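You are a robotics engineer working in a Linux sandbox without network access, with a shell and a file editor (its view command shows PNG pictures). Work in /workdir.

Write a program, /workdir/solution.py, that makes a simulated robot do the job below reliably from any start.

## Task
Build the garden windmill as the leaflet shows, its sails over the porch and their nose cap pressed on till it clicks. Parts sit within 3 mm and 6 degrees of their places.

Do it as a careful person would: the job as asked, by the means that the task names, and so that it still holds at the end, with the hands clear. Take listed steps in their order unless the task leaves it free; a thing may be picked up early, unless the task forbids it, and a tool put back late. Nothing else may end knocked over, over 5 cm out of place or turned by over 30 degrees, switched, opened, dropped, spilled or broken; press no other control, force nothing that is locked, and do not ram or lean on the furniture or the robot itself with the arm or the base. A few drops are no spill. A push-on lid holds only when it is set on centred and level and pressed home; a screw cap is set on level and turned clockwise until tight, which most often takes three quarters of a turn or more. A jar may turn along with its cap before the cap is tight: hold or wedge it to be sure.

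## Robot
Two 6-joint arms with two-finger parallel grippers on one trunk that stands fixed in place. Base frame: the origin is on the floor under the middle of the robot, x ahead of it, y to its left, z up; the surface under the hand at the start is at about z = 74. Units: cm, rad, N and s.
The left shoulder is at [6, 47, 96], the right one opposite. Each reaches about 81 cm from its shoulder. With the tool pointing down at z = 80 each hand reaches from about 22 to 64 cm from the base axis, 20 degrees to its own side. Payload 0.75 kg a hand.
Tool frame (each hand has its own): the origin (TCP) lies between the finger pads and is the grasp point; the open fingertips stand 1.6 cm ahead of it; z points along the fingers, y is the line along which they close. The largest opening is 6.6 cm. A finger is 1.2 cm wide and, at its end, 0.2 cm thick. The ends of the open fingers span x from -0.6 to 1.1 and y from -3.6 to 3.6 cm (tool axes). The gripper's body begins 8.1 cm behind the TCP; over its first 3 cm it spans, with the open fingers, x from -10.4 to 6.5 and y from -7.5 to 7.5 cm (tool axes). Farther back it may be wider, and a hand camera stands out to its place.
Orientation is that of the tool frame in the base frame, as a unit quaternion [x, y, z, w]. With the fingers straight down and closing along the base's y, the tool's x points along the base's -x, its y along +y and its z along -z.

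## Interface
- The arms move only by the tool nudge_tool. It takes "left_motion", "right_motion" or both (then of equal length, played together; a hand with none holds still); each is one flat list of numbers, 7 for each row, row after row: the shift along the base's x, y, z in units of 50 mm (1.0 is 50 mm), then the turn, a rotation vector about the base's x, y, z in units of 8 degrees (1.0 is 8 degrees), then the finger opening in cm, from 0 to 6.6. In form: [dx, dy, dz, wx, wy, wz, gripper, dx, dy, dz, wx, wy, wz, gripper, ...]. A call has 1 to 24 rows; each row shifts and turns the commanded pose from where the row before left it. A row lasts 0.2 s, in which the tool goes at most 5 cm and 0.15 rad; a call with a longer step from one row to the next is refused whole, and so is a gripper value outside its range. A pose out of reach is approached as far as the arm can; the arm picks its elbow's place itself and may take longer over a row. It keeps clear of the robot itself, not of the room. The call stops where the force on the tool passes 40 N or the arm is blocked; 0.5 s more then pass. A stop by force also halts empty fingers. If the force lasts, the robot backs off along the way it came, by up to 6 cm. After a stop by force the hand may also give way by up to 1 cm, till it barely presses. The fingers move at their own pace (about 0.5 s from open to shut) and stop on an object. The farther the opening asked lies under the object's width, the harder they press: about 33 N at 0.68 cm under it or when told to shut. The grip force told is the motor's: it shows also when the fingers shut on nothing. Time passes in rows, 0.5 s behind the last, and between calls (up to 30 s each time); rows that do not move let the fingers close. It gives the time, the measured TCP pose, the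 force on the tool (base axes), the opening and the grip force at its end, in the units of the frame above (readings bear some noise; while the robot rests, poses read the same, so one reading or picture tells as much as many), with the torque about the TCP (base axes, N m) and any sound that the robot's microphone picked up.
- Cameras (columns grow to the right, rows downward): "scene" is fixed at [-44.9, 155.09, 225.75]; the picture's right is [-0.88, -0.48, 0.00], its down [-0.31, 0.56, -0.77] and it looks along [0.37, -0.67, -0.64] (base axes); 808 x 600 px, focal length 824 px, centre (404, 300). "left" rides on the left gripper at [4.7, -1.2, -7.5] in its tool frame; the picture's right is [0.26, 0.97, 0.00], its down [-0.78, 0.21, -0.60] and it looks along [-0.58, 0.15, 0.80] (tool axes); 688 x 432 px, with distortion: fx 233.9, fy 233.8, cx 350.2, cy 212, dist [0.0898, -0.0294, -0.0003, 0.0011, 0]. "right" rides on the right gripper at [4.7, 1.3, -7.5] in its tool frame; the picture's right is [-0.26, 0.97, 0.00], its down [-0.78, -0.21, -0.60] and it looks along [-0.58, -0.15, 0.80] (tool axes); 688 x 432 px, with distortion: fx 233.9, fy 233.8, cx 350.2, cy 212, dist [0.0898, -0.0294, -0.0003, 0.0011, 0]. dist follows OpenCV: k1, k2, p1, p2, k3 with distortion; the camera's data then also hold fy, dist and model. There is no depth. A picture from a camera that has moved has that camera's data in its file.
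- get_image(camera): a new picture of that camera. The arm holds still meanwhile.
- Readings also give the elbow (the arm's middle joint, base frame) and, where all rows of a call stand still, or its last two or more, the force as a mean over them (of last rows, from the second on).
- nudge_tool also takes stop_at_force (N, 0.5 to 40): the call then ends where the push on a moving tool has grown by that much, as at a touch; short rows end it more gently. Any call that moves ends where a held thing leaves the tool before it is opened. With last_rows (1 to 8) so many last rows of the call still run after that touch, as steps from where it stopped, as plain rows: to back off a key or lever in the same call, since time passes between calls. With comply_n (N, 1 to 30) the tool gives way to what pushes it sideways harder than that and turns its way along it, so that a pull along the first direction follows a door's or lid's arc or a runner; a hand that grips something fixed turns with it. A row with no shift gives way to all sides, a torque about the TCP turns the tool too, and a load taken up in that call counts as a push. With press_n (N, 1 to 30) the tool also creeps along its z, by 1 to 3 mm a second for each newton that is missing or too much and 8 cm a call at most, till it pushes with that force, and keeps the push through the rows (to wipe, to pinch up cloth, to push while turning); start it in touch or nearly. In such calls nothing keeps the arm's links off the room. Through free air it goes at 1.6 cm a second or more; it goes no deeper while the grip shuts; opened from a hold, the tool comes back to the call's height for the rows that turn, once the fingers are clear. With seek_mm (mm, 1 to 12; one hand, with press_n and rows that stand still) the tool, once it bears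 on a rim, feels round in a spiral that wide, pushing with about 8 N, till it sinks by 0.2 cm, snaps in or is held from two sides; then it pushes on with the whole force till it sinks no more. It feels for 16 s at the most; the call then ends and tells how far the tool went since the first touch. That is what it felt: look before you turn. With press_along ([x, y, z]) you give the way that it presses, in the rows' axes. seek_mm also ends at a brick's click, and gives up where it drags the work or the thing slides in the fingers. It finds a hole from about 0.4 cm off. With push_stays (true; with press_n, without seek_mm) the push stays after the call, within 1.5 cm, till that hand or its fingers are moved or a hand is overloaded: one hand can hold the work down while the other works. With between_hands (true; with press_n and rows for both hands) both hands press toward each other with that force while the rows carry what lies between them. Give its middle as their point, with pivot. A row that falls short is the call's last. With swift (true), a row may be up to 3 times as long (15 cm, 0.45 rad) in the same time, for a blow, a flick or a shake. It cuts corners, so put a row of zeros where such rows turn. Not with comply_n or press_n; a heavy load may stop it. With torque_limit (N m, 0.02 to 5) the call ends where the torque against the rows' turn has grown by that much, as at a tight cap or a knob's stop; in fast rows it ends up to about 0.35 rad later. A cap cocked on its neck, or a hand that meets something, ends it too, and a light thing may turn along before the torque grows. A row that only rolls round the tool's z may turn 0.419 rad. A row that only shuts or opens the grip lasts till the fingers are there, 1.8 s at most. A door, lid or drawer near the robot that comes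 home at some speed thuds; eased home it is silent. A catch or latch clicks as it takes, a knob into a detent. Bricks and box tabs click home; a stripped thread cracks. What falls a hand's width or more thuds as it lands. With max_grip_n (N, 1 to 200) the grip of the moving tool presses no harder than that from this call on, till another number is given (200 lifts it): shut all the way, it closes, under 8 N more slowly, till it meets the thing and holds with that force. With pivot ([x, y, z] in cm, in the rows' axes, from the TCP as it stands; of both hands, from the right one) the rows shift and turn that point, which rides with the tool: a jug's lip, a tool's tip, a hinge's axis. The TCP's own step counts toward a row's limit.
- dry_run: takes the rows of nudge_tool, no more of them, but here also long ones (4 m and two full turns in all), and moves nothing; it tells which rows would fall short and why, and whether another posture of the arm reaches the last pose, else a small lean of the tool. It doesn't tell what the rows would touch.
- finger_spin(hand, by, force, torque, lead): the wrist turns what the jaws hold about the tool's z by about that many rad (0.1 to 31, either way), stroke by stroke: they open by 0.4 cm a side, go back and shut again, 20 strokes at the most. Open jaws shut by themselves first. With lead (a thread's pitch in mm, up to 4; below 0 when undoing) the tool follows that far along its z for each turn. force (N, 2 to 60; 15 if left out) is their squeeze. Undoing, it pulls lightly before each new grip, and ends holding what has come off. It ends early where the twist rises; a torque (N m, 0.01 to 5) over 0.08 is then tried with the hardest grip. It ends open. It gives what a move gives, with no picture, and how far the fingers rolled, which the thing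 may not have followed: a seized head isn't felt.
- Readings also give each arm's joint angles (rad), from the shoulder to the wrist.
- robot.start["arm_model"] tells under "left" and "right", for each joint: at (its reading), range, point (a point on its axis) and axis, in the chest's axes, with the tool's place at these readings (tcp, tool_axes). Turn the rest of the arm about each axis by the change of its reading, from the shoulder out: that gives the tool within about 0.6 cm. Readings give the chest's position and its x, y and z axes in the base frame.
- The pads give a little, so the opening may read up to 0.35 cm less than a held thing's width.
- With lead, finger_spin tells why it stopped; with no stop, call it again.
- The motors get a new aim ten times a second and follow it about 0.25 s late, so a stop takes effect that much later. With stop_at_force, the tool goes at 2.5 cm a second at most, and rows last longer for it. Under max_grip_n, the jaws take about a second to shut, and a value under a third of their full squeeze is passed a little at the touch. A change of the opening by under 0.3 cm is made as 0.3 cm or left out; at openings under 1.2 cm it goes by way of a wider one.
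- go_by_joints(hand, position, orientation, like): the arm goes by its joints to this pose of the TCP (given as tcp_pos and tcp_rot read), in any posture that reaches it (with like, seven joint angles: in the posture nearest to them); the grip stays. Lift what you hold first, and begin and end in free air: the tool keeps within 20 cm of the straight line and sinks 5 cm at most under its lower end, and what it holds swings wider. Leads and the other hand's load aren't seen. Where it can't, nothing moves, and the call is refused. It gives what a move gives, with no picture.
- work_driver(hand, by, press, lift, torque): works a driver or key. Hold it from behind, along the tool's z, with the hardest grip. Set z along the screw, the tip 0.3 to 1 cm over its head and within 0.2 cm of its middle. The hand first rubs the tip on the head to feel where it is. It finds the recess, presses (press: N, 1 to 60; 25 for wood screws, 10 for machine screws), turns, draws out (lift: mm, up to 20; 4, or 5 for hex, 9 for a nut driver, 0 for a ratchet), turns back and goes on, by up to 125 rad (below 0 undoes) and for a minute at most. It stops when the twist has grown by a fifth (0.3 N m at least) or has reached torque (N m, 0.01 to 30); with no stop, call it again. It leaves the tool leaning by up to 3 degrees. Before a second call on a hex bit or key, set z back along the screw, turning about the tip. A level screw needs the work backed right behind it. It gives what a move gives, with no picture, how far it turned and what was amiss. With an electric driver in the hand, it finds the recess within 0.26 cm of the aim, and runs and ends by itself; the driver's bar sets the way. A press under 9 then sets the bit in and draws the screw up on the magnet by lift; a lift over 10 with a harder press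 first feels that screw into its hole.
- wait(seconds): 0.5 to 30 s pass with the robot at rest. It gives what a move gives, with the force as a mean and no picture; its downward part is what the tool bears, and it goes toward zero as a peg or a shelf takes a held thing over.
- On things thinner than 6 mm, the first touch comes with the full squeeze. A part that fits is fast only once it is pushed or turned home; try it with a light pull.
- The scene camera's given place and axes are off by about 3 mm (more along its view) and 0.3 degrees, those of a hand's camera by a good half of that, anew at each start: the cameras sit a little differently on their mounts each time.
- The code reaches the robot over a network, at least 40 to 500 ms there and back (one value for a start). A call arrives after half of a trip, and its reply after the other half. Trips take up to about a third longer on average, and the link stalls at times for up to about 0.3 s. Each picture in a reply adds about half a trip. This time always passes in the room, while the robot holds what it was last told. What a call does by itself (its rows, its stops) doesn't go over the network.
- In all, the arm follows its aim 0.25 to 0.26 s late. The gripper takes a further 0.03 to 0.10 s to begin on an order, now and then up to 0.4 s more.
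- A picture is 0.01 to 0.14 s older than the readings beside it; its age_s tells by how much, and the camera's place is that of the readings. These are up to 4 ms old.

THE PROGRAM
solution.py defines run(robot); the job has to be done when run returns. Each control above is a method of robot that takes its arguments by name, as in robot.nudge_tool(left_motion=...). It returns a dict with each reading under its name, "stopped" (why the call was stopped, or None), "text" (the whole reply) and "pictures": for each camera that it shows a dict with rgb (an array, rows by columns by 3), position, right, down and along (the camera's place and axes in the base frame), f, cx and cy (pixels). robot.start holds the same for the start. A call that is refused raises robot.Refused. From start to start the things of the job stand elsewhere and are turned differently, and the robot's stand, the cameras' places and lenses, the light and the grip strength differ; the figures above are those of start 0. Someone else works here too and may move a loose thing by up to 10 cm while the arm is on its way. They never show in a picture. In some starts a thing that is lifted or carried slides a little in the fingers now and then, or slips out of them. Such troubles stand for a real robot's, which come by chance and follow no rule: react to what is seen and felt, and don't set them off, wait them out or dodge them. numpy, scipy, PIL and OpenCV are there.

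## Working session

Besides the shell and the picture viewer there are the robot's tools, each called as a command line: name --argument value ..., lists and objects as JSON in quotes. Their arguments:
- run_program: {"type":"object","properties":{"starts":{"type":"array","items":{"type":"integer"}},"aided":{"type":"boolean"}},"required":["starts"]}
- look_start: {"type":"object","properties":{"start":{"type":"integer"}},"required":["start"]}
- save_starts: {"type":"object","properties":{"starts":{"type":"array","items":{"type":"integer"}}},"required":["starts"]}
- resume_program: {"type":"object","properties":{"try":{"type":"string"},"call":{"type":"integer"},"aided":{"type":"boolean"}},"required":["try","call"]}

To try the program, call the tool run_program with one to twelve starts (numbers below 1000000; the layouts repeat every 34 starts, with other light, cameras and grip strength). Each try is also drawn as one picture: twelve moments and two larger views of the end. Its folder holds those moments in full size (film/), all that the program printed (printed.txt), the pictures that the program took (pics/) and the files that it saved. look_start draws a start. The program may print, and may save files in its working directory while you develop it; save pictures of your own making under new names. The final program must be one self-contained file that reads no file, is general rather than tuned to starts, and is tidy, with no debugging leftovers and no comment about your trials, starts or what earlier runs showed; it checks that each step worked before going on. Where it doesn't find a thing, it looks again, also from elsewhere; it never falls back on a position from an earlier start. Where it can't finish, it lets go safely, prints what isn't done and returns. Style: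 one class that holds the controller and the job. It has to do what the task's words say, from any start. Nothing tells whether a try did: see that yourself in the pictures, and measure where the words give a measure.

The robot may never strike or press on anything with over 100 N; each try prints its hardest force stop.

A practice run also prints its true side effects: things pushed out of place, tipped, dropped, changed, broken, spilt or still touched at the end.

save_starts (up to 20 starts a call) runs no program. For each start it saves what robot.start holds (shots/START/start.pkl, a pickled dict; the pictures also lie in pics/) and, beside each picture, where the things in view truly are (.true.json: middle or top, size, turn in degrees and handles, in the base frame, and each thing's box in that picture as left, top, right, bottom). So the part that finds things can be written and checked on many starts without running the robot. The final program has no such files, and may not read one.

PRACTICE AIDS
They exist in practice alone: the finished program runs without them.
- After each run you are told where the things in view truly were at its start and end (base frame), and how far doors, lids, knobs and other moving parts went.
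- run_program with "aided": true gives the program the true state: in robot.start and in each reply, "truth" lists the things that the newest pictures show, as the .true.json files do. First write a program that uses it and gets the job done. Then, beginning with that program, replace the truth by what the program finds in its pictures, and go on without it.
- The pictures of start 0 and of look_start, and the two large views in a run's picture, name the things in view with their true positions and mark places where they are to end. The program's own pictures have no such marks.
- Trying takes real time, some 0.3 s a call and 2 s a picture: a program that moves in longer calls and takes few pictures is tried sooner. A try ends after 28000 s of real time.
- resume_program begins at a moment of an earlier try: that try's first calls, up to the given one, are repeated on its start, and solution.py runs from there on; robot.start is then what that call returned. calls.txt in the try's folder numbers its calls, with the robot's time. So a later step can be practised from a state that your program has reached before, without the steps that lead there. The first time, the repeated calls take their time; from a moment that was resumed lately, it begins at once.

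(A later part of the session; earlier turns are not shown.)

run_program --starts '[12,13,14,15,16,17,18,19,20,21,22]' --aided true

```text
start 12: the program ran to its end; ended at 21 s after 19 calls; force stops 0; side effects: none; picture: runs/016_start12/film.png
truly, at the start (base frame, cm): windmill foot middle [56.5, -0.1, 77.6], turned 109.0 degrees; porch middle [45.6, -4.5, 75.9], turned 62.0 degrees; stage deck middle [48.3, 23.7, 75.6], turned -71.0 degrees; white railing middle [24.6, 22.4, 76.6], turned -81.0 degrees; white railing middle [25.7, 15.5, 76.6], turned -81.0 degrees; white railing middle [28.0, 22.9, 76.6], turned -81.0 degrees; white railing middle [29.0, 16.0, 76.6], turned -81.0 degrees; white railing middle [31.3, 23.4, 76.6], turned -81.0 degrees; white railing middle [32.4, 16.5, 76.6], turned -81.0 degrees; white railing middle [34.7, 24.0, 76.6], turned -81.0 degrees; white railing middle [35.8, 17.0, 76.6], turned -81.0 degrees; large thatched storey middle [57.9, 45.8, 76.9], turned 68.0 degrees; medium thatched storey middle [32.4, 37.8, 76.8], turned 46.0 degrees; small thatched storey middle [28.8, 1.5, 76.7], turned -12.0 degrees; green cap floor middle [38.2, -14.3, 75.3], turned 157.0 degrees; windshaft middle [42.7, -36.0, 80.0], turned -79.0 degrees
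truly, at the end (base frame, cm): windmill foot middle [56.5, -0.1, 77.6], turned 109.0 degrees; porch middle [45.6, -4.5, 75.9], turned 62.0 degrees; stage deck middle [48.3, 23.7, 75.6], turned -71.0 degrees; white railing middle [24.6, 22.4, 76.6], turned -81.0 degrees; white railing middle [25.7, 15.5, 76.6], turned -81.0 degrees; white railing middle [28.0, 22.9, 76.6], turned -81.0 degrees; white railing middle [29.0, 16.0, 76.6], turned -81.0 degrees; white railing middle [31.3, 23.4, 76.6], turned -81.0 degrees; white railing middle [32.4, 16.5, 76.6], turned -81.0 degrees; white railing middle [34.7, 24.0, 76.6], turned -81.0 degrees; white railing middle [35.8, 17.0, 76.6], turned -81.0 degrees; large thatched storey middle [57.9, 45.8, 76.9], turned 68.0 degrees; medium thatched storey middle [32.4, 37.8, 76.8], turned 46.0 degrees; small thatched storey middle [28.8, 1.5, 76.7], turned -12.0 degrees; green cap floor middle [38.2, -14.3, 75.3], turned 157.0 degrees; windshaft middle [42.7, -36.0, 80.0], turned -79.0 degrees

start 13: the program ran to its end; ended at 19 s after 19 calls; force stops 0; side effects: none; picture: runs/016_start13/film.png
truly, at the start (base frame, cm): windmill foot middle [50.5, -4.9, 77.6], turned 153.0 degrees; porch middle [29.6, -26.4, 75.9], turned 71.0 degrees; stage deck middle [55.1, 16.8, 75.6], turned -1.0 degrees; white railing middle [29.8, 21.7, 76.6], turned -74.0 degrees; white railing middle [31.8, 15.0, 76.6], turned -74.0 degrees; white railing middle [33.1, 22.6, 76.6], turned -74.0 degrees; white railing middle [35.1, 15.9, 76.6], turned -74.0 degrees; white railing middle [36.4, 23.6, 76.6], turned -74.0 degrees; white railing middle [38.3, 16.9, 76.6], turned -74.0 degrees; white railing middle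 [39.6, 24.5, 76.6], turned -74.0 degrees; white railing middle [41.6, 17.8, 76.6], turned -74.0 degrees; large thatched storey middle [72.5, 36.3, 76.9], turned -167.0 degrees; medium thatched storey middle [56.6, 36.0, 76.8], turned -86.0 degrees; small thatched storey middle [38.6, 40.1, 76.7], turned 67.0 degrees; green cap floor middle [32.9, -8.6, 75.3], turned -166.0 degrees; windshaft middle [29.4, -39.3, 80.0], turned -97.0 degrees
truly, at the end (base frame, cm): windmill foot middle [50.5, -4.9, 77.6], turned 153.0 degrees; porch middle [29.6, -26.4, 75.9], turned 71.0 degrees; stage deck middle [55.1, 16.8, 75.6], turned -1.0 degrees; white railing middle [29.8, 21.7, 76.6], turned -74.0 degrees; white railing middle [31.8, 15.0, 76.6], turned -74.0 degrees; white railing middle [33.1, 22.6, 76.6], turned -74.0 degrees; white railing middle [35.1, 15.9, 76.6], turned -74.0 degrees; white railing middle [36.4, 23.6, 76.6], turned -74.0 degrees; white railing middle [38.3, 16.9, 76.6], turned -74.0 degrees; white railing middle [39.6, 24.5, 76.6], turned -74.0 degrees; white railing middle [41.6, 17.8, 76.6], turned -74.0 degrees; large thatched storey middle [72.5, 36.3, 76.9], turned -167.0 degrees; medium thatched storey middle [56.6, 36.0, 76.8], turned -86.0 degrees; small thatched storey middle [38.6, 40.1, 76.7], turned 67.0 degrees; green cap floor middle [32.9, -8.6, 75.3], turned -166.0 degrees; windshaft middle [29.4, -39.3, 80.0], turned -97.0 degrees

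start 14: the program ran to its end; ended at 18 s after 19 calls; force stops 0; side effects: none; picture: runs/016_start14/film.png
truly, at the start (base frame, cm): windmill foot middle [52.0, -3.1, 77.6], turned -99.0 degrees; porch middle [51.0, 25.3, 75.9], turned -30.0 degrees; stage deck middle [64.7, 13.1, 75.6], turned -101.0 degrees; white railing middle [38.5, 20.9, 76.6], turned -106.0 degrees; white railing middle [36.6, 14.2, 76.6], turned -106.0 degrees; white railing middle [41.8, 20.0, 76.6], turned -106.0 degrees; white railing middle [39.8, 13.3, 76.6], turned -106.0 degrees; white railing middle [45.1, 19.0, 76.6], turned -106.0 degrees; white railing middle [43.1, 12.3, 76.6], turned -106.0 degrees; white railing middle [48.3, 18.0, 76.6], turned -106.0 degrees; white railing middle [46.4, 11.3, 76.6], turned -106.0 degrees; large thatched storey middle [74.9, 30.9, 76.9], turned -105.0 degrees; medium thatched storey middle [59.1, 32.9, 76.8], turned -72.0 degrees; small thatched storey middle [49.5, 42.2, 76.7], turned -96.0 degrees; green cap floor middle [34.7, -4.1, 75.3], turned -73.0 degrees; windshaft middle [34.8, -29.7, 80.0], turned -115.0 degrees
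truly, at the end (base frame, cm): windmill foot middle [52.0, -3.1, 77.6], turned -99.0 degrees; porch middle [51.0, 25.3, 75.9], turned -30.0 degrees; stage deck middle [64.7, 13.1, 75.6], turned -101.0 degrees; white railing middle [38.5, 20.9, 76.6], turned -106.0 degrees; white railing middle [41.8, 20.0, 76.6], turned -106.0 degrees; white railing middle [45.1, 19.0, 76.6], turned -106.0 degrees; white railing middle [43.1, 12.3, 76.6], turned -106.0 degrees; white railing middle [48.3, 18.0, 76.6], turned -106.0 degrees; white railing middle [46.4, 11.3, 76.6], turned -106.0 degrees; large thatched storey middle [74.9, 30.9, 76.9], turned -105.0 degrees; medium thatched storey middle [59.1, 32.9, 76.8], turned -72.0 degrees; small thatched storey middle [49.5, 42.2, 76.7], turned -96.0 degrees; green cap floor middle [34.7, -4.1, 75.3], turned -73.0 degrees; windshaft middle [34.8, -29.7, 80.0], turned -115.0 degrees; cap roof middle [29.1, -45.6, 76.0], turned 66.0 degrees; cream sail pair middle [45.5, -29.2, 74.6], turned -98.0 degrees

start 15: the program ran to its end; ended at 17 s after 19 calls; force stops 0; side effects: none; picture: runs/016_start15/film.png
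truly, at the start (base frame, cm): windmill foot middle [55.6, -3.9, 77.6], turned 12.0 degrees; porch middle [41.1, -10.2, 75.9], turned -160.0 degrees; stage deck middle [55.9, 19.5, 75.6], turned 173.0 degrees; white railing middle [34.0, 26.7, 76.6], turned -133.0 degrees; white railing middle [29.2, 21.6, 76.6], turned -133.0 degrees; white railing middle [36.5, 24.4, 76.6], turned -133.0 degrees; white railing middle [31.7, 19.3, 76.6], turned -133.0 degrees; white railing middle [39.0, 22.1, 76.6], turned -133.0 degrees; white railing middle [34.2, 17.0, 76.6], turned -133.0 degrees; white railing middle [41.5, 19.7, 76.6], turned -133.0 degrees; white railing middle [36.7, 14.6, 76.6], turned -133.0 degrees; large thatched storey middle [61.7, 38.3, 76.9], turned -172.0 degrees; medium thatched storey middle [47.3, 51.1, 76.8], turned 42.0 degrees; small thatched storey middle [31.8, 46.6, 76.7], turned 27.0 degrees; green cap floor middle [30.7, 0.9, 75.3], turned 24.0 degrees; windshaft middle [30.8, -38.6, 80.0], turned -87.0 degrees
truly, at the end (base frame, cm): windmill foot middle [55.6, -3.9, 77.6], turned 12.0 degrees; porch middle [41.1, -10.2, 75.9], turned -160.0 degrees; stage deck middle [55.9, 19.5, 75.6], turned 173.0 degrees; white railing middle [34.0, 26.7, 76.6], turned -133.0 degrees; white railing middle [29.2, 21.6, 76.6], turned -133.0 degrees; white railing middle [36.5, 24.4, 76.6], turned -133.0 degrees; white railing middle [31.7, 19.3, 76.6], turned -133.0 degrees; white railing middle [39.0, 22.1, 76.6], turned -133.0 degrees; white railing middle [34.2, 17.0, 76.6], turned -133.0 degrees; white railing middle [41.5, 19.7, 76.6], turned -133.0 degrees; white railing middle [36.7, 14.6, 76.6], turned -133.0 degrees; large thatched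 storey middle [61.7, 38.3, 76.9], turned -172.0 degrees; medium thatched storey middle [47.3, 51.1, 76.8], turned 42.0 degrees; small thatched storey middle [31.8, 46.6, 76.7], turned 27.0 degrees; green cap floor middle [30.7, 0.9, 75.3], turned 24.0 degrees; windshaft middle [30.8, -38.6, 80.0], turned -87.0 degrees

start 16: the program ran to its end; ended at 22 s after 19 calls; force stops 0; side effects: none; picture: runs/016_start16/film.png
truly, at the start (base frame, cm): windmill foot middle [49.8, -6.5, 77.6], turned 172.0 degrees; porch middle [31.7, 3.0, 75.9], turned -151.0 degrees; stage deck middle [63.1, 11.9, 75.6], turned -109.0 degrees; white railing middle [35.5, 17.4, 76.6], turned -104.0 degrees; white railing middle [33.8, 10.6, 76.6], turned -104.0 degrees; white railing middle [38.8, 16.6, 76.6], turned -104.0 degrees; white railing middle [37.1, 9.8, 76.6], turned -104.0 degrees; white railing middle [42.1, 15.8, 76.6], turned -104.0 degrees; white railing middle [40.4, 9.0, 76.6], turned -104.0 degrees; white railing middle [45.4, 15.0, 76.6], turned -104.0 degrees; white railing middle [43.7, 8.2, 76.6], turned -104.0 degrees; large thatched storey middle [74.3, 35.0, 76.9], turned -66.0 degrees; medium thatched storey middle [50.6, 35.9, 76.8], turned 3.0 degrees; small thatched storey middle [39.0, 30.4, 76.7], turned -100.0 degrees; green cap floor middle [34.1, -14.6, 75.3], turned -110.0 degrees; windshaft middle [31.8, -44.0, 80.0], turned -99.0 degrees
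truly, at the end (base frame, cm): windmill foot middle [49.8, -6.5, 77.6], turned 172.0 degrees; porch middle [31.7, 3.0, 75.9], turned -151.0 degrees; stage deck middle [63.1, 11.9, 75.6], turned -109.0 degrees; white railing middle [35.5, 17.4, 76.6], turned -104.0 degrees; white railing middle [33.8, 10.6, 76.6], turned -104.0 degrees; white railing middle [38.8, 16.6, 76.6], turned -104.0 degrees; white railing middle [37.1, 9.8, 76.6], turned -104.0 degrees; white railing middle [42.1, 15.8, 76.6], turned -104.0 degrees; white railing middle [40.4, 9.0, 76.6], turned -104.0 degrees; white railing middle [45.4, 15.0, 76.6], turned -104.0 degrees; white railing middle [43.7, 8.2, 76.6], turned -104.0 degrees; large thatched storey middle [74.3, 35.0, 76.9], turned -66.0 degrees; medium thatched storey middle [50.6, 35.9, 76.8], turned 3.0 degrees; small thatched storey middle [39.0, 30.4, 76.7], turned -100.0 degrees; green cap floor middle [34.1, -14.6, 75.3], turned -110.0 degrees; windshaft middle [31.8, -44.0, 80.0], turned -99.0 degrees

start 17: the program ran to its end; ended at 20 s after 19 calls; force stops 0; side effects: none; picture: runs/016_start17/film.png
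truly, at the start (base frame, cm): windmill foot middle [58.9, -8.4, 77.6], turned 58.0 degrees; porch middle [32.5, -22.8, 75.9], turned -154.0 degrees; stage deck middle [60.3, 15.4, 75.6], turned -93.0 degrees; white railing middle [32.8, 19.5, 76.6], turned -93.0 degrees; white railing middle [32.5, 12.5, 76.6], turned -93.0 degrees; white railing middle [36.2, 19.3, 76.6], turned -93.0 degrees; white railing middle [35.9, 12.3, 76.6], turned -93.0 degrees; white railing middle [39.6, 19.1, 76.6], turned -93.0 degrees; white railing middle [39.3, 12.2, 76.6], turned -93.0 degrees; white railing middle [43.0, 19.0, 76.6], turned -93.0 degrees; white railing middle [42.7, 12.0, 76.6], turned -93.0 degrees; large thatched storey middle [52.5, 42.4, 76.9], turned -91.0 degrees; medium thatched storey middle [47.4, 31.6, 76.8], turned -89.0 degrees; small thatched storey middle [33.6, 33.6, 76.7], turned -33.0 degrees; green cap floor middle [36.1, -10.9, 75.3], turned -2.0 degrees; windshaft middle [37.4, -47.6, 80.0], turned -106.0 degrees
truly, at the end (base frame, cm): windmill foot middle [58.9, -8.4, 77.6], turned 58.0 degrees; porch middle [32.5, -22.8, 75.9], turned -154.0 degrees; stage deck middle [60.3, 15.4, 75.6], turned -93.0 degrees; white railing middle [32.8, 19.5, 76.6], turned -93.0 degrees; white railing middle [32.5, 12.5, 76.6], turned -93.0 degrees; white railing middle [35.9, 12.3, 76.6], turned -93.0 degrees; white railing middle [43.0, 19.0, 76.6], turned -93.0 degrees; large thatched storey middle [52.5, 42.4, 76.9], turned -91.0 degrees; medium thatched storey middle [47.4, 31.6, 76.8], turned -89.0 degrees; small thatched storey middle [33.6, 33.6, 76.7], turned -33.0 degrees; green cap floor middle [36.1, -10.9, 75.3], turned -2.0 degrees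; windshaft middle [37.4, -47.6, 80.0], turned -106.0 degrees; cap roof middle [31.0, -32.7, 76.0], turned -166.0 degrees; cream sail pair middle [46.6, -32.5, 74.6], turned -92.0 degrees; red sail pair middle [57.1, -34.4, 74.6], turned -98.0 degrees; red finial middle [39.7, -58.7, 75.9], turned 96.0 degrees

start 18: the program ran to its end; ended at 18 s after 19 calls; force stops 0; side effects: none; picture: runs/016_start18/film.png
truly, at the start (base frame, cm): windmill foot middle [50.2, -5.1, 77.6], turned -75.0 degrees; porch middle [36.6, -15.6, 75.9], turned -87.0 degrees; stage deck middle [55.2, 14.8, 75.6], turned -80.0 degrees; white railing middle [27.4, 15.4, 76.6], turned -93.0 degrees; white railing middle [27.0, 8.4, 76.6], turned -93.0 degrees; white railing middle [30.8, 15.2, 76.6], turned -93.0 degrees; white railing middle [30.4, 8.2, 76.6], turned -93.0 degrees; white railing middle [34.2, 15.0, 76.6], turned -93.0 degrees; white railing middle [33.8, 8.0, 76.6], turned -93.0 degrees; white railing middle [37.6, 14.8, 76.6], turned -93.0 degrees; white railing middle [37.2, 7.8, 76.6], turned -93.0 degrees; large thatched storey middle [59.6, 35.3, 76.9], turned 153.0 degrees; medium thatched storey middle [36.6, 31.6, 76.8], turned 106.0 degrees; small thatched storey middle [26.8, 28.0, 76.7], turned 95.0 degrees; green cap floor middle [36.4, -27.1, 75.3], turned 167.0 degrees; windshaft middle [52.9, -49.4, 80.0], turned -96.0 degrees
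truly, at the end (base frame, cm): windmill foot middle [50.2, -5.1, 77.6], turned -75.0 degrees; porch middle [36.6, -15.6, 75.9], turned -87.0 degrees; stage deck middle [55.2, 14.8, 75.6], turned -80.0 degrees; white railing middle [27.4, 15.4, 76.6], turned -93.0 degrees; white railing middle [27.0, 8.4, 76.6], turned -93.0 degrees; white railing middle [30.8, 15.2, 76.6], turned -93.0 degrees; white railing middle [30.4, 8.2, 76.6], turned -93.0 degrees; white railing middle [34.2, 15.0, 76.6], turned -93.0 degrees; white railing middle [33.8, 8.0, 76.6], turned -93.0 degrees; white railing middle [37.6, 14.8, 76.6], turned -93.0 degrees; white railing middle [37.2, 7.8, 76.6], turned -93.0 degrees; large thatched storey middle [59.6, 35.3, 76.9], turned 153.0 degrees; medium thatched storey middle [36.6, 31.6, 76.8], turned 106.0 degrees; small thatched storey middle [26.8, 28.0, 76.7], turned 95.0 degrees; green cap floor middle [36.4, -27.1, 75.3], turned 167.0 degrees; windshaft middle [52.9, -49.4, 80.0], turned -96.0 degrees

start 19: the program ran to its end; ended at 23 s after 19 calls; force stops 0; side effects: none; picture: runs/016_start19/film.png
truly, at the start (base frame, cm): windmill foot middle [43.0, 8.5, 77.6], turned 62.0 degrees; porch middle [37.6, 26.8, 75.9], turned 110.0 degrees; stage deck middle [49.5, 31.0, 75.6], turned -76.0 degrees; white railing middle [22.1, 29.8, 76.6], turned -78.0 degrees; white railing middle [23.6, 23.0, 76.6], turned -78.0 degrees; white railing middle [25.5, 30.5, 76.6], turned -78.0 degrees; white railing middle [26.9, 23.7, 76.6], turned -78.0 degrees; white railing middle [28.8, 31.2, 76.6], turned -78.0 degrees; white railing middle [30.2, 24.4, 76.6], turned -78.0 degrees; white railing middle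 [32.1, 32.0, 76.6], turned -78.0 degrees; white railing middle [33.6, 25.1, 76.6], turned -78.0 degrees; large thatched storey middle [52.5, 48.6, 76.9], turned 57.0 degrees; medium thatched storey middle [35.3, 50.7, 76.8], turned 164.0 degrees; small thatched storey middle [22.7, 48.8, 76.7], turned -30.0 degrees; green cap floor middle [57.0, -33.5, 75.3], turned 88.0 degrees; windshaft middle [40.2, -26.9, 80.0], turned -100.0 degrees
truly, at the end (base frame, cm): windmill foot middle [43.0, 8.5, 77.6], turned 62.0 degrees; porch middle [37.6, 26.8, 75.9], turned 110.0 degrees; stage deck middle [49.5, 31.0, 75.6], turned -76.0 degrees; white railing middle [22.1, 29.8, 76.6], turned -78.0 degrees; white railing middle [23.6, 23.0, 76.6], turned -78.0 degrees; white railing middle [25.5, 30.5, 76.6], turned -78.0 degrees; white railing middle [26.9, 23.7, 76.6], turned -78.0 degrees; white railing middle [28.8, 31.2, 76.6], turned -78.0 degrees; white railing middle [30.2, 24.4, 76.6], turned -78.0 degrees; white railing middle [32.1, 32.0, 76.6], turned -78.0 degrees; white railing middle [33.6, 25.1, 76.6], turned -78.0 degrees; large thatched storey middle [52.5, 48.6, 76.9], turned 57.0 degrees; medium thatched storey middle [35.3, 50.7, 76.8], turned 164.0 degrees; small thatched storey middle [22.7, 48.8, 76.7], turned -30.0 degrees; green cap floor middle [57.0, -33.5, 75.3], turned 88.0 degrees; windshaft middle [40.2, -26.9, 80.0], turned -100.0 degrees

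start 20: the program ran to its end; ended at 19 s after 19 calls; force stops 0; side effects: none; picture: runs/016_start20/film.png
truly, at the start (base frame, cm): windmill foot middle [46.1, -1.0, 77.6], turned 22.0 degrees; porch middle [32.8, 6.1, 75.9], turned -133.0 degrees; stage deck middle [48.8, 20.3, 75.6], turned -99.0 degrees; white railing middle [21.7, 21.8, 76.6], turned -76.0 degrees; white railing middle [23.3, 15.0, 76.6], turned -76.0 degrees; white railing middle [25.0, 22.6, 76.6], turned -76.0 degrees; white railing middle [26.7, 15.8, 76.6], turned -76.0 degrees; white railing middle [28.3, 23.4, 76.6], turned -76.0 degrees; white railing middle [30.0, 16.6, 76.6], turned -76.0 degrees; white railing middle [31.6, 24.2, 76.6], turned -76.0 degrees; white railing middle [33.3, 17.4, 76.6], turned -76.0 degrees; large thatched storey middle [55.7, 38.9, 76.9], turned -26.0 degrees; medium thatched storey middle [39.5, 51.1, 76.8], turned 27.0 degrees; small thatched storey middle [40.6, 36.0, 76.7], turned 54.0 degrees; green cap floor middle [29.8, -12.5, 75.3], turned -65.0 degrees; windshaft middle [34.8, -36.9, 80.0], turned -73.0 degrees
truly, at the end (base frame, cm): windmill foot middle [46.1, -1.0, 77.6], turned 22.0 degrees; porch middle [32.8, 6.1, 75.9], turned -133.0 degrees; stage deck middle [48.8, 20.3, 75.6], turned -99.0 degrees; white railing middle [21.7, 21.8, 76.6], turned -76.0 degrees; white railing middle [23.3, 15.0, 76.6], turned -76.0 degrees; white railing middle [25.0, 22.6, 76.6], turned -76.0 degrees; white railing middle [26.7, 15.8, 76.6], turned -76.0 degrees; white railing middle [28.3, 23.4, 76.6], turned -76.0 degrees; white railing middle [30.0, 16.6, 76.6], turned -76.0 degrees; white railing middle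 [31.6, 24.2, 76.6], turned -76.0 degrees; white railing middle [33.3, 17.4, 76.6], turned -76.0 degrees; large thatched storey middle [55.7, 38.9, 76.9], turned -26.0 degrees; medium thatched storey middle [39.5, 51.1, 76.8], turned 27.0 degrees; small thatched storey middle [40.6, 36.0, 76.7], turned 54.0 degrees; green cap floor middle [29.8, -12.5, 75.3], turned -65.0 degrees; windshaft middle [34.8, -36.9, 80.0], turned -73.0 degrees

start 21: the program ran to its end; ended at 16 s after 19 calls; force stops 0; side effects: none; picture: runs/016_start21/film.png
truly, at the start (base frame, cm): windmill foot middle [55.3, -6.5, 77.6], turned -94.0 degrees; porch middle [44.6, 5.9, 75.9], turned 40.0 degrees; stage deck middle [59.7, 19.9, 75.6], turned -148.0 degrees; white railing middle [26.6, 13.4, 76.6], turned -92.0 degrees; white railing middle [26.3, 6.4, 76.6], turned -92.0 degrees; white railing middle [30.0, 13.3, 76.6], turned -92.0 degrees; white railing middle [29.7, 6.3, 76.6], turned -92.0 degrees; white railing middle [33.4, 13.1, 76.6], turned -92.0 degrees; white railing middle [33.1, 6.1, 76.6], turned -92.0 degrees; white railing middle [36.8, 13.0, 76.6], turned -92.0 degrees; white railing middle [36.5, 6.0, 76.6], turned -92.0 degrees; large thatched storey middle [55.8, 38.1, 76.9], turned -74.0 degrees; medium thatched storey middle [33.1, 26.3, 76.8], turned -83.0 degrees; small thatched storey middle [36.3, 43.0, 76.7], turned 66.0 degrees; green cap floor middle [30.5, -25.0, 75.3], turned 111.0 degrees; windshaft middle [38.2, -39.9, 80.0], turned -80.0 degrees
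truly, at the end (base frame, cm): windmill foot middle [55.3, -6.5, 77.6], turned -94.0 degrees; porch middle [44.6, 5.9, 75.9], turned 40.0 degrees; stage deck middle [59.7, 19.9, 75.6], turned -148.0 degrees; white railing middle [26.6, 13.4, 76.6], turned -92.0 degrees; white railing middle [26.3, 6.4, 76.6], turned -92.0 degrees; white railing middle [30.0, 13.3, 76.6], turned -92.0 degrees; white railing middle [29.7, 6.3, 76.6], turned -92.0 degrees; white railing middle [33.4, 13.1, 76.6], turned -92.0 degrees; white railing middle [33.1, 6.1, 76.6], turned -92.0 degrees; white railing middle [36.8, 13.0, 76.6], turned -92.0 degrees; white railing middle [36.5, 6.0, 76.6], turned -92.0 degrees; large thatched storey middle [55.8, 38.1, 76.9], turned -74.0 degrees; medium thatched storey middle [33.1, 26.3, 76.8], turned -83.0 degrees; small thatched storey middle [36.3, 43.0, 76.7], turned 66.0 degrees; green cap floor middle [30.5, -25.0, 75.3], turned 111.0 degrees; windshaft middle [38.2, -39.9, 80.0], turned -80.0 degrees

start 22: the program ran to its end; ended at 21 s after 19 calls; force stops 0; side effects: none; picture: runs/016_start22/film.png
truly, at the start (base frame, cm): windmill foot middle [60.6, -8.5, 77.6], turned -81.0 degrees; porch middle [43.2, -16.1, 75.9], turned -154.0 degrees; stage deck middle [70.5, 13.2, 75.6], turned -104.0 degrees; white railing middle [39.1, 17.0, 76.6], turned -102.0 degrees; white railing middle [37.6, 10.2, 76.6], turned -102.0 degrees; white railing middle [42.4, 16.3, 76.6], turned -102.0 degrees; white railing middle [40.9, 9.4, 76.6], turned -102.0 degrees; white railing middle [45.7, 15.5, 76.6], turned -102.0 degrees; white railing middle [44.2, 8.7, 76.6], turned -102.0 degrees; white railing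 middle [49.0, 14.8, 76.6], turned -102.0 degrees; white railing middle [47.5, 8.0, 76.6], turned -102.0 degrees; large thatched storey middle [75.4, 28.5, 76.9], turned 154.0 degrees; medium thatched storey middle [61.0, 34.1, 76.8], turned -172.0 degrees; small thatched storey middle [45.8, 26.5, 76.7], turned 51.0 degrees; green cap floor middle [33.8, -17.2, 75.3], turned 168.0 degrees; windshaft middle [31.2, -46.4, 80.0], turned -107.0 degrees
truly, at the end (base frame, cm): windmill foot middle [60.6, -8.5, 77.6], turned -81.0 degrees; stage deck middle [70.5, 13.2, 75.6], turned -104.0 degrees; white railing middle [39.1, 17.0, 76.6], turned -102.0 degrees; white railing middle [37.6, 10.2, 76.6], turned -102.0 degrees; white railing middle [42.4, 16.3, 76.6], turned -102.0 degrees; white railing middle [40.9, 9.4, 76.6], turned -102.0 degrees; white railing middle [45.7, 15.5, 76.6], turned -102.0 degrees; white railing middle [44.2, 8.7, 76.6], turned -102.0 degrees; white railing middle [49.0, 14.8, 76.6], turned -102.0 degrees; white railing middle [47.5, 8.0, 76.6], turned -102.0 degrees; large thatched storey middle [75.4, 28.5, 76.9], turned 154.0 degrees; medium thatched storey middle [61.0, 34.1, 76.8], turned -172.0 degrees; small thatched storey middle [45.8, 26.5, 76.7], turned 51.0 degrees; green cap floor middle [33.8, -17.2, 75.3], turned 168.0 degrees; windshaft middle [31.2, -46.4, 80.0], turned -107.0 degrees; cap roof middle [33.8, -32.6, 76.0], turned -111.0 degrees
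```

run_program --starts '[23,24,25,26,27,28,29,30,31,32,33]' --aided true

```text
start 23: the program ran to its end; ended at 18 s after 19 calls; force stops 0; side effects: none; picture: runs/017_start23/film.png
truly, at the start (base frame, cm): windmill foot middle [41.7, -1.7, 77.6], turned 160.0 degrees; porch middle [21.8, -25.7, 75.9], turned 11.0 degrees; stage deck middle [47.5, 23.6, 75.6], turned -90.0 degrees; white railing middle [24.4, 21.8, 76.6], turned -79.0 degrees; white railing middle [25.7, 14.9, 76.6], turned -79.0 degrees; white railing middle [27.8, 22.4, 76.6], turned -79.0 degrees; white railing middle [29.1, 15.5, 76.6], turned -79.0 degrees; white railing middle [31.1, 23.0, 76.6], turned -79.0 degrees; white railing middle [32.4, 16.1, 76.6], turned -79.0 degrees; white railing middle [34.5, 23.7, 76.6], turned -79.0 degrees; white railing middle [35.8, 16.8, 76.6], turned -79.0 degrees; large thatched storey middle [49.6, 46.0, 76.9], turned 27.0 degrees; medium thatched storey middle [32.8, 48.8, 76.8], turned 14.0 degrees; small thatched storey middle [27.7, 34.3, 76.7], turned 7.0 degrees; green cap floor middle [29.8, -17.1, 75.3], turned -82.0 degrees; windshaft middle [30.5, -39.9, 80.0], turned -77.0 degrees
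truly, at the end (base frame, cm): windmill foot middle [41.7, -1.7, 77.6], turned 160.0 degrees; porch middle [21.8, -25.7, 75.9], turned 11.0 degrees; stage deck middle [47.5, 23.6, 75.6], turned -90.0 degrees; white railing middle [24.4, 21.8, 76.6], turned -79.0 degrees; white railing middle [25.7, 14.9, 76.6], turned -79.0 degrees; white railing middle [27.8, 22.4, 76.6], turned -79.0 degrees; white railing middle [29.1, 15.5, 76.6], turned -79.0 degrees; white railing middle [31.1, 23.0, 76.6], turned -79.0 degrees; white railing middle [32.4, 16.1, 76.6], turned -79.0 degrees; white railing middle [34.5, 23.7, 76.6], turned -79.0 degrees; white railing middle [35.8, 16.8, 76.6], turned -79.0 degrees; large thatched storey middle [49.6, 46.0, 76.9], turned 27.0 degrees; medium thatched storey middle [32.8, 48.8, 76.8], turned 14.0 degrees; small thatched storey middle [27.7, 34.3, 76.7], turned 7.0 degrees; green cap floor middle [29.8, -17.1, 75.3], turned -82.0 degrees; windshaft middle [30.5, -39.9, 80.0], turned -77.0 degrees

start 24: the program ran to its end; ended at 25 s after 19 calls; force stops 0; side effects: none; picture: runs/017_start24/film.png
truly, at the start (base frame, cm): windmill foot middle [61.5, -12.1, 77.6], turned 106.0 degrees; porch middle [38.8, -15.5, 75.9], turned -87.0 degrees; stage deck middle [57.4, 6.7, 75.6], turned 13.0 degrees; white railing middle [28.1, 1.0, 76.6], turned -84.0 degrees; white railing middle [28.8, -5.9, 76.6], turned -84.0 degrees; white railing middle [31.4, 1.4, 76.6], turned -84.0 degrees; white railing middle [32.2, -5.5, 76.6], turned -84.0 degrees; white railing middle [34.8, 1.8, 76.6], turned -84.0 degrees; white railing middle [35.6, -5.2, 76.6], turned -84.0 degrees; white railing middle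 [38.2, 2.2, 76.6], turned -84.0 degrees; white railing middle [39.0, -4.8, 76.6], turned -84.0 degrees; large thatched storey middle [60.0, 28.4, 76.9], turned -71.0 degrees; medium thatched storey middle [38.3, 24.9, 76.8], turned -148.0 degrees; small thatched storey middle [36.3, 13.4, 76.7], turned 94.0 degrees; green cap floor middle [48.6, -16.9, 75.3], turned 26.0 degrees; windshaft middle [45.5, -59.5, 80.0], turned -97.0 degrees
truly, at the end (base frame, cm): windmill foot middle [61.5, -12.1, 77.6], turned 106.0 degrees; stage deck middle [57.4, 6.7, 75.6], turned 13.0 degrees; white railing middle [28.1, 1.0, 76.6], turned -84.0 degrees; white railing middle [28.8, -5.9, 76.6], turned -84.0 degrees; white railing middle [31.4, 1.4, 76.6], turned -84.0 degrees; white railing middle [32.2, -5.5, 76.6], turned -84.0 degrees; white railing middle [34.8, 1.8, 76.6], turned -84.0 degrees; white railing middle [35.6, -5.2, 76.6], turned -84.0 degrees; large thatched storey middle [60.0, 28.4, 76.9], turned -71.0 degrees; medium thatched storey middle [38.3, 24.9, 76.8], turned -148.0 degrees; small thatched storey middle [36.3, 13.4, 76.7], turned 94.0 degrees; green cap floor middle [48.6, -16.9, 75.3], turned 26.0 degrees; windshaft middle [45.5, -59.5, 80.0], turned -97.0 degrees; cap roof middle [35.0, -28.4, 76.0], turned -180.0 degrees; cream sail pair middle [49.3, -36.4, 74.6], turned -74.0 degrees; red sail pair middle [65.8, -35.9, 74.6], turned -53.0 degrees

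start 25: the program ran to its end; ended at 19 s after 19 calls; force stops 0; side effects: none; picture: runs/017_start25/film.png
truly, at the start (base frame, cm): windmill foot middle [43.3, -5.7, 77.6], turned -90.0 degrees; porch middle [60.4, -5.6, 75.9], turned 91.0 degrees; stage deck middle [53.7, 22.4, 75.6], turned -72.0 degrees; white railing middle [29.9, 16.4, 76.6], turned -87.0 degrees; white railing middle [30.2, 9.4, 76.6], turned -87.0 degrees; white railing middle [33.3, 16.6, 76.6], turned -87.0 degrees; white railing middle [33.6, 9.6, 76.6], turned -87.0 degrees; white railing middle [36.7, 16.7, 76.6], turned -87.0 degrees; white railing middle [37.0, 9.7, 76.6], turned -87.0 degrees; white railing middle [40.1, 16.9, 76.6], turned -87.0 degrees; white railing middle [40.4, 9.9, 76.6], turned -87.0 degrees; large thatched storey middle [56.6, 42.6, 76.9], turned 102.0 degrees; medium thatched storey middle [44.6, 40.5, 76.8], turned 3.0 degrees; small thatched storey middle [30.1, 28.9, 76.7], turned -141.0 degrees; green cap floor middle [59.6, -44.2, 75.3], turned 22.0 degrees; windshaft middle [50.3, -42.8, 80.0], turned -80.0 degrees
truly, at the end (base frame, cm): windmill foot middle [43.3, -5.7, 77.6], turned -90.0 degrees; porch middle [60.4, -5.6, 75.9], turned 91.0 degrees; stage deck middle [53.7, 22.4, 75.6], turned -72.0 degrees; white railing middle [29.9, 16.4, 76.6], turned -87.0 degrees; white railing middle [30.2, 9.4, 76.6], turned -87.0 degrees; white railing middle [33.3, 16.6, 76.6], turned -87.0 degrees; white railing middle [33.6, 9.6, 76.6], turned -87.0 degrees; white railing middle [36.7, 16.7, 76.6], turned -87.0 degrees; white railing middle [37.0, 9.7, 76.6], turned -87.0 degrees; white railing middle [40.1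, 16.9, 76.6], turned -87.0 degrees; white railing middle [40.4, 9.9, 76.6], turned -87.0 degrees; large thatched storey middle [56.6, 42.6, 76.9], turned 102.0 degrees; medium thatched storey middle [44.6, 40.5, 76.8], turned 3.0 degrees; small thatched storey middle [30.1, 28.9, 76.7], turned -141.0 degrees; green cap floor middle [59.6, -44.2, 75.3], turned 22.0 degrees; windshaft middle [50.3, -42.8, 80.0], turned -80.0 degrees

start 26: the program ran to its end; ended at 19 s after 19 calls; force stops 0; side effects: none; picture: runs/017_start26/film.png
truly, at the start (base frame, cm): windmill foot middle [55.1, 1.9, 77.6], turned -81.0 degrees; porch middle [38.5, -1.2, 75.9], turned -132.0 degrees; stage deck middle [57.5, 24.0, 75.6], turned 8.0 degrees; white railing middle [29.5, 17.9, 76.6], turned -65.0 degrees; white railing middle [32.4, 11.5, 76.6], turned -65.0 degrees; white railing middle [32.6, 19.3, 76.6], turned -65.0 degrees; white railing middle [35.5, 13.0, 76.6], turned -65.0 degrees; white railing middle [35.6, 20.7, 76.6], turned -65.0 degrees; white railing middle [38.6, 14.4, 76.6], turned -65.0 degrees; white railing middle [38.7, 22.2, 76.6], turned -65.0 degrees; white railing middle [41.7, 15.8, 76.6], turned -65.0 degrees; large thatched storey middle [55.7, 50.4, 76.9], turned -42.0 degrees; medium thatched storey middle [39.8, 35.7, 76.8], turned -71.0 degrees; small thatched storey middle [35.4, 51.0, 76.7], turned -146.0 degrees; green cap floor middle [40.1, -17.8, 75.3], turned 92.0 degrees; windshaft middle [42.5, -29.1, 80.0], turned -63.0 degrees
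truly, at the end (base frame, cm): windmill foot middle [55.1, 1.9, 77.6], turned -81.0 degrees; porch middle [38.5, -1.2, 75.9], turned -132.0 degrees; stage deck middle [57.5, 24.0, 75.6], turned 8.0 degrees; white railing middle [29.5, 17.9, 76.6], turned -65.0 degrees; white railing middle [32.4, 11.5, 76.6], turned -65.0 degrees; white railing middle [32.6, 19.3, 76.6], turned -65.0 degrees; white railing middle [35.5, 13.0, 76.6], turned -65.0 degrees; white railing middle [35.6, 20.7, 76.6], turned -65.0 degrees; white railing middle [38.7, 22.2, 76.6], turned -65.0 degrees; large thatched storey middle [55.7, 50.4, 76.9], turned -42.0 degrees; medium thatched storey middle [39.8, 35.7, 76.8], turned -71.0 degrees; small thatched storey middle [35.4, 51.0, 76.7], turned -146.0 degrees; green cap floor middle [40.1, -17.8, 75.3], turned 92.0 degrees; windshaft middle [42.5, -29.1, 80.0], turned -63.0 degrees; cap roof middle [42.8, -43.3, 76.0], turned -153.0 degrees; cream sail pair middle [51.2, -23.9, 74.6], turned -83.0 degrees

start 27: the program ran to its end; ended at 22 s after 19 calls; force stops 0; side effects: none; picture: runs/017_start27/film.png
truly, at the start (base frame, cm): windmill foot middle [55.1, -3.9, 77.6], turned 118.0 degrees; porch middle [41.7, -5.3, 75.9], turned 34.0 degrees; stage deck middle [57.3, 19.8, 75.6], turned -93.0 degrees; white railing middle [29.4, 19.0, 76.6], turned -77.0 degrees; white railing middle [31.0, 12.2, 76.6], turned -77.0 degrees; white railing middle [32.7, 19.8, 76.6], turned -77.0 degrees; white railing middle [34.3, 13.0, 76.6], turned -77.0 degrees; white railing middle [36.0, 20.6, 76.6], turned -77.0 degrees; white railing middle [37.6, 13.8, 76.6], turned -77.0 degrees; white railing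 middle [39.3, 21.4, 76.6], turned -77.0 degrees; white railing middle [40.9, 14.6, 76.6], turned -77.0 degrees; large thatched storey middle [68.5, 38.6, 76.9], turned 133.0 degrees; medium thatched storey middle [49.9, 41.9, 76.8], turned -29.0 degrees; small thatched storey middle [33.0, 34.6, 76.7], turned 26.0 degrees; green cap floor middle [35.5, -19.5, 75.3], turned -24.0 degrees; windshaft middle [40.7, -42.5, 80.0], turned -88.0 degrees
truly, at the end (base frame, cm): windmill foot middle [55.1, -3.9, 77.6], turned 118.0 degrees; stage deck middle [57.3, 19.8, 75.6], turned -93.0 degrees; white railing middle [29.4, 19.0, 76.6], turned -77.0 degrees; white railing middle [31.0, 12.2, 76.6], turned -77.0 degrees; white railing middle [32.7, 19.8, 76.6], turned -77.0 degrees; white railing middle [34.3, 13.0, 76.6], turned -77.0 degrees; white railing middle [36.0, 20.6, 76.6], turned -77.0 degrees; white railing middle [37.6, 13.8, 76.6], turned -77.0 degrees; white railing middle [39.3, 21.4, 76.6], turned -77.0 degrees; large thatched storey middle [68.5, 38.6, 76.9], turned 133.0 degrees; medium thatched storey middle [49.9, 41.9, 76.8], turned -29.0 degrees; small thatched storey middle [33.0, 34.6, 76.7], turned 26.0 degrees; green cap floor middle [35.5, -19.5, 75.3], turned -24.0 degrees; windshaft middle [40.7, -42.5, 80.0], turned -88.0 degrees; cap roof middle [55.4, -51.9, 76.0], turned -121.0 degrees; cream sail pair middle [58.1, -30.9, 74.6], turned -82.0 degrees

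start 28: the program ran to its end; ended at 25 s after 19 calls; force stops 0; side effects: none; picture: runs/017_start28/film.png
truly, at the start (base frame, cm): windmill foot middle [36.1, -10.9, 77.6], turned 1.0 degrees; porch middle [41.2, 0.7, 75.9], turned -57.0 degrees; stage deck middle [52.7, 9.7, 75.6], turned -88.0 degrees; white railing middle [26.5, 17.4, 76.6], turned -88.0 degrees; white railing middle [26.7, 10.4, 76.6], turned -88.0 degrees; white railing middle [29.9, 17.5, 76.6], turned -88.0 degrees; white railing middle [30.1, 10.5, 76.6], turned -88.0 degrees; white railing middle [33.3, 17.6, 76.6], turned -88.0 degrees; white railing middle [33.5, 10.6, 76.6], turned -88.0 degrees; white railing middle [36.7, 17.7, 76.6], turned -88.0 degrees; white railing middle [36.9, 10.7, 76.6], turned -88.0 degrees; large thatched storey middle [58.7, 26.8, 76.9], turned -157.0 degrees; medium thatched storey middle [42.7, 31.0, 76.8], turned -57.0 degrees; small thatched storey middle [29.7, 28.4, 76.7], turned -113.0 degrees; green cap floor middle [33.5, -24.2, 75.3], turned -88.0 degrees; windshaft middle [34.6, -45.7, 80.0], turned -107.0 degrees
truly, at the end (base frame, cm): windmill foot middle [36.1, -10.9, 77.6], turned 1.0 degrees; porch middle [41.2, 0.7, 75.9], turned -57.0 degrees; stage deck middle [52.7, 9.7, 75.6], turned -88.0 degrees; white railing middle [26.5, 17.4, 76.6], turned -88.0 degrees; white railing middle [26.7, 10.4, 76.6], turned -88.0 degrees; white railing middle [29.9, 17.5, 76.6], turned -88.0 degrees; white railing middle [30.1, 10.5, 76.6], turned -88.0 degrees; white railing middle [33.3, 17.6, 76.6], turned -88.0 degrees; white railing middle [33.5, 10.6, 76.6], turned -88.0 degrees; white railing middle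 [36.7, 17.7, 76.6], turned -88.0 degrees; white railing middle [36.9, 10.7, 76.6], turned -88.0 degrees; large thatched storey middle [58.7, 26.8, 76.9], turned -157.0 degrees; medium thatched storey middle [42.7, 31.0, 76.8], turned -57.0 degrees; small thatched storey middle [29.7, 28.4, 76.7], turned -113.0 degrees; green cap floor middle [33.5, -24.2, 75.3], turned -88.0 degrees; windshaft middle [34.6, -45.7, 80.0], turned -107.0 degrees

start 29: the program ran to its end; ended at 24 s after 19 calls; force stops 0; side effects: none; picture: runs/017_start29/film.png
truly, at the start (base frame, cm): windmill foot middle [54.4, -13.9, 77.6], turned -162.0 degrees; porch middle [31.1, -9.4, 75.9], turned 159.0 degrees; stage deck middle [60.1, 8.2, 75.6], turned -166.0 degrees; white railing middle [36.6, 11.6, 76.6], turned -101.0 degrees; white railing middle [35.2, 4.8, 76.6], turned -101.0 degrees; white railing middle [39.9, 11.0, 76.6], turned -101.0 degrees; white railing middle [38.6, 4.1, 76.6], turned -101.0 degrees; white railing middle [43.3, 10.3, 76.6], turned -101.0 degrees; white railing middle [41.9, 3.5, 76.6], turned -101.0 degrees; white railing middle [46.6, 9.7, 76.6], turned -101.0 degrees; white railing middle [45.2, 2.8, 76.6], turned -101.0 degrees; large thatched storey middle [68.3, 26.8, 76.9], turned 78.0 degrees; medium thatched storey middle [55.8, 25.7, 76.8], turned -158.0 degrees; small thatched storey middle [33.4, 25.7, 76.7], turned -104.0 degrees; green cap floor middle [38.2, -18.0, 75.3], turned -86.0 degrees; windshaft middle [37.9, -55.6, 80.0], turned -121.0 degrees
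truly, at the end (base frame, cm): windmill foot middle [54.4, -13.9, 77.6], turned -162.0 degrees; porch middle [31.1, -9.4, 75.9], turned 159.0 degrees; stage deck middle [60.1, 8.2, 75.6], turned -166.0 degrees; white railing middle [36.6, 11.6, 76.6], turned -101.0 degrees; white railing middle [35.2, 4.8, 76.6], turned -101.0 degrees; white railing middle [38.6, 4.1, 76.6], turned -101.0 degrees; white railing middle [41.9, 3.5, 76.6], turned -101.0 degrees; white railing middle [45.2, 2.8, 76.6], turned -101.0 degrees; large thatched storey middle [68.3, 26.8, 76.9], turned 78.0 degrees; medium thatched storey middle [55.8, 25.7, 76.8], turned -158.0 degrees; small thatched storey middle [33.4, 25.7, 76.7], turned -104.0 degrees; green cap floor middle [38.2, -18.0, 75.3], turned -86.0 degrees; windshaft middle [37.9, -55.6, 80.0], turned -121.0 degrees; cap roof middle [36.3, -38.5, 76.0], turned 44.0 degrees; cream sail pair middle [50.7, -36.8, 74.6], turned -87.0 degrees; red sail pair middle [65.5, -44.9, 74.6], turned -107.0 degrees

start 30: the program ran to its end; ended at 23 s after 19 calls; force stops 0; side effects: none; picture: runs/017_start30/film.png
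truly, at the start (base frame, cm): windmill foot middle [46.6, -9.2, 77.6], turned -103.0 degrees; porch middle [47.7, -24.6, 75.9], turned -41.0 degrees; stage deck middle [58.7, 11.6, 75.6], turned -109.0 degrees; white railing middle [35.0, 16.5, 76.6], turned -100.0 degrees; white railing middle [33.8, 9.6, 76.6], turned -100.0 degrees; white railing middle [38.4, 15.9, 76.6], turned -100.0 degrees; white railing middle [37.1, 9.0, 76.6], turned -100.0 degrees; white railing middle [41.7, 15.3, 76.6], turned -100.0 degrees; white railing middle [40.5, 8.4, 76.6], turned -100.0 degrees; white railing middle [45.1, 14.7, 76.6], turned -100.0 degrees; white railing middle [43.8, 7.8, 76.6], turned -100.0 degrees; large thatched storey middle [71.5, 31.3, 76.9], turned 83.0 degrees; medium thatched storey middle [45.8, 35.2, 76.8], turned 75.0 degrees; small thatched storey middle [39.3, 26.0, 76.7], turned -87.0 degrees; green cap floor middle [26.0, -12.4, 75.3], turned -102.0 degrees; windshaft middle [38.9, -55.4, 80.0], turned -105.0 degrees
truly, at the end (base frame, cm): windmill foot middle [46.6, -9.2, 77.6], turned -103.0 degrees; porch middle [47.7, -24.6, 75.9], turned -41.0 degrees; stage deck middle [58.7, 11.6, 75.6], turned -109.0 degrees; white railing middle [35.0, 16.5, 76.6], turned -100.0 degrees; white railing middle [33.8, 9.6, 76.6], turned -100.0 degrees; white railing middle [37.1, 9.0, 76.6], turned -100.0 degrees; white railing middle [41.7, 15.3, 76.6], turned -100.0 degrees; large thatched storey middle [71.5, 31.3, 76.9], turned 83.0 degrees; medium thatched storey middle [45.8, 35.2, 76.8], turned 75.0 degrees; small thatched storey middle [39.3, 26.0, 76.7], turned -87.0 degrees; green cap floor middle [26.0, -12.4, 75.3], turned -102.0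 degrees; windshaft middle [38.9, -55.4, 80.0], turned -105.0 degrees; cap roof middle [22.7, -33.6, 76.0], turned -137.0 degrees; cream sail pair middle [37.3, -35.7, 74.6], turned -105.0 degrees; red sail pair middle [59.8, -40.4, 74.6], turned -120.0 degrees; red finial middle [47.1, -31.4, 75.9], turned 23.0 degrees

start 31: the program ran to its end; ended at 17 s after 19 calls; force stops 0; side effects: none; picture: runs/017_start31/film.png
truly, at the start (base frame, cm): windmill foot middle [52.1, -9.1, 77.6], turned -179.0 degrees; porch middle [38.9, -1.3, 75.9], turned -177.0 degrees; stage deck middle [58.2, 16.0, 75.6], turned 109.0 degrees; white railing middle [32.3, 20.0, 76.6], turned -80.0 degrees; white railing middle [33.6, 13.1, 76.6], turned -80.0 degrees; white railing middle [35.7, 20.6, 76.6], turned -80.0 degrees; white railing middle [36.9, 13.7, 76.6], turned -80.0 degrees; white railing middle [39.0, 21.2, 76.6], turned -80.0 degrees; white railing middle [40.2, 14.4, 76.6], turned -80.0 degrees; white railing middle [42.3, 21.8, 76.6], turned -80.0 degrees; white railing middle [43.6, 15.0, 76.6], turned -80.0 degrees; large thatched storey middle [61.3, 36.6, 76.9], turned -25.0 degrees; medium thatched storey middle [44.6, 39.9, 76.8], turned -39.0 degrees; small thatched storey middle [31.7, 36.6, 76.7], turned 41.0 degrees; green cap floor middle [31.0, -20.3, 75.3], turned -111.0 degrees; windshaft middle [34.3, -40.9, 80.0], turned -74.0 degrees
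truly, at the end (base frame, cm): windmill foot middle [52.1, -9.1, 77.6], turned -179.0 degrees; porch middle [38.9, -1.3, 75.9], turned -177.0 degrees; stage deck middle [58.2, 16.0, 75.6], turned 109.0 degrees; white railing middle [32.3, 20.0, 76.6], turned -80.0 degrees; white railing middle [33.6, 13.1, 76.6], turned -80.0 degrees; white railing middle [35.7, 20.6, 76.6], turned -80.0 degrees; white railing middle [36.9, 13.7, 76.6], turned -80.0 degrees; large thatched storey middle [61.3, 36.6, 76.9], turned -25.0 degrees; medium thatched storey middle [44.6, 39.9, 76.8], turned -39.0 degrees; small thatched storey middle [31.7, 36.6, 76.7], turned 41.0 degrees; green cap floor middle [31.0, -20.3, 75.3], turned -111.0 degrees; windshaft middle [34.3, -40.9, 80.0], turned -74.0 degrees; cap roof middle [33.1, -9.6, 76.0], turned 41.0 degrees; cream sail pair middle [45.0, -36.1, 74.6], turned -94.0 degrees; red sail pair middle [62.8, -37.3, 74.6], turned -127.0 degrees; red finial middle [48.3, -28.4, 76.3], turned -12.0 degrees

start 32: the program ran to its end; ended at 17 s after 19 calls; force stops 0; side effects: none; picture: runs/017_start32/film.png
truly, at the start (base frame, cm): windmill foot middle [50.9, 4.9, 77.6], turned 106.0 degrees; porch middle [36.0, -1.6, 75.9], turned -109.0 degrees; stage deck middle [50.1, 23.4, 75.6], turned -82.0 degrees; white railing middle [23.8, 24.8, 76.6], turned -82.0 degrees; white railing middle [24.8, 17.8, 76.6], turned -82.0 degrees; white railing middle [27.2, 25.2, 76.6], turned -82.0 degrees; white railing middle [28.2, 18.3, 76.6], turned -82.0 degrees; white railing middle [30.5, 25.7, 76.6], turned -82.0 degrees; white railing middle [31.5, 18.8, 76.6], turned -82.0 degrees; white railing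 middle [33.9, 26.2, 76.6], turned -82.0 degrees; white railing middle [34.9, 19.3, 76.6], turned -82.0 degrees; large thatched storey middle [48.4, 44.7, 76.9], turned 17.0 degrees; medium thatched storey middle [32.1, 49.2, 76.8], turned 2.0 degrees; small thatched storey middle [27.8, 34.3, 76.7], turned -90.0 degrees; green cap floor middle [35.7, -11.4, 75.3], turned -164.0 degrees; windshaft middle [43.2, -41.1, 80.0], turned -106.0 degrees
truly, at the end (base frame, cm): windmill foot middle [50.9, 4.9, 77.6], turned 106.0 degrees; porch middle [36.0, -1.6, 75.9], turned -109.0 degrees; stage deck middle [50.1, 23.4, 75.6], turned -82.0 degrees; white railing middle [23.8, 24.8, 76.6], turned -82.0 degrees; white railing middle [24.8, 17.8, 76.6], turned -82.0 degrees; white railing middle [27.2, 25.2, 76.6], turned -82.0 degrees; white railing middle [28.2, 18.3, 76.6], turned -82.0 degrees; white railing middle [30.5, 25.7, 76.6], turned -82.0 degrees; white railing middle [31.5, 18.8, 76.6], turned -82.0 degrees; white railing middle [33.9, 26.2, 76.6], turned -82.0 degrees; white railing middle [34.9, 19.3, 76.6], turned -82.0 degrees; large thatched storey middle [48.4, 44.7, 76.9], turned 17.0 degrees; medium thatched storey middle [32.1, 49.2, 76.8], turned 2.0 degrees; small thatched storey middle [27.8, 34.3, 76.7], turned -90.0 degrees; green cap floor middle [35.7, -11.4, 75.3], turned -164.0 degrees; windshaft middle [43.2, -41.1, 80.0], turned -106.0 degrees

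start 33: the program ran to its end; ended at 17 s after 19 calls; force stops 0; side effects: none; picture: runs/017_start33/film.png
truly, at the start (base frame, cm): windmill foot middle [48.9, -1.4, 77.6], turned -71.0 degrees; porch middle [31.1, -1.9, 75.9], turned 40.0 degrees; stage deck middle [55.5, 20.1, 75.6], turned -171.0 degrees; white railing middle [23.5, 19.0, 76.6], turned -89.0 degrees; white railing middle [23.7, 12.0, 76.6], turned -89.0 degrees; white railing middle [26.9, 19.1, 76.6], turned -89.0 degrees; white railing middle [27.1, 12.1, 76.6], turned -89.0 degrees; white railing middle [30.3, 19.1, 76.6], turned -89.0 degrees; white railing middle [30.5, 12.1, 76.6], turned -89.0 degrees; white railing middle [33.7, 19.2, 76.6], turned -89.0 degrees; white railing middle [33.9, 12.2, 76.6], turned -89.0 degrees; large thatched storey middle [48.4, 40.5, 76.9], turned 39.0 degrees; medium thatched storey middle [36.2, 35.9, 76.8], turned -71.0 degrees; small thatched storey middle [25.0, 38.8, 76.7], turned 95.0 degrees; green cap floor middle [34.9, -20.0, 75.3], turned -169.0 degrees; windshaft middle [42.6, -43.7, 80.0], turned -48.0 degrees
truly, at the end (base frame, cm): windmill foot middle [48.9, -1.4, 77.6], turned -71.0 degrees; porch middle [31.1, -1.9, 75.9], turned 40.0 degrees; stage deck middle [55.5, 20.1, 75.6], turned -171.0 degrees; white railing middle [23.5, 19.0, 76.6], turned -89.0 degrees; white railing middle [23.7, 12.0, 76.6], turned -89.0 degrees; white railing middle [26.9, 19.1, 76.6], turned -89.0 degrees; white railing middle [27.1, 12.1, 76.6], turned -89.0 degrees; white railing middle [30.3, 19.1, 76.6], turned -89.0 degrees; white railing middle [30.5, 12.1, 76.6], turned -89.0 degrees; white railing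 middle [33.7, 19.2, 76.6], turned -89.0 degrees; white railing middle [33.9, 12.2, 76.6], turned -89.0 degrees; large thatched storey middle [48.4, 40.5, 76.9], turned 39.0 degrees; medium thatched storey middle [36.2, 35.9, 76.8], turned -71.0 degrees; small thatched storey middle [25.0, 38.8, 76.7], turned 95.0 degrees; green cap floor middle [34.9, -20.0, 75.3], turned -169.0 degrees; windshaft middle [42.6, -43.7, 80.0], turned -48.0 degrees
```

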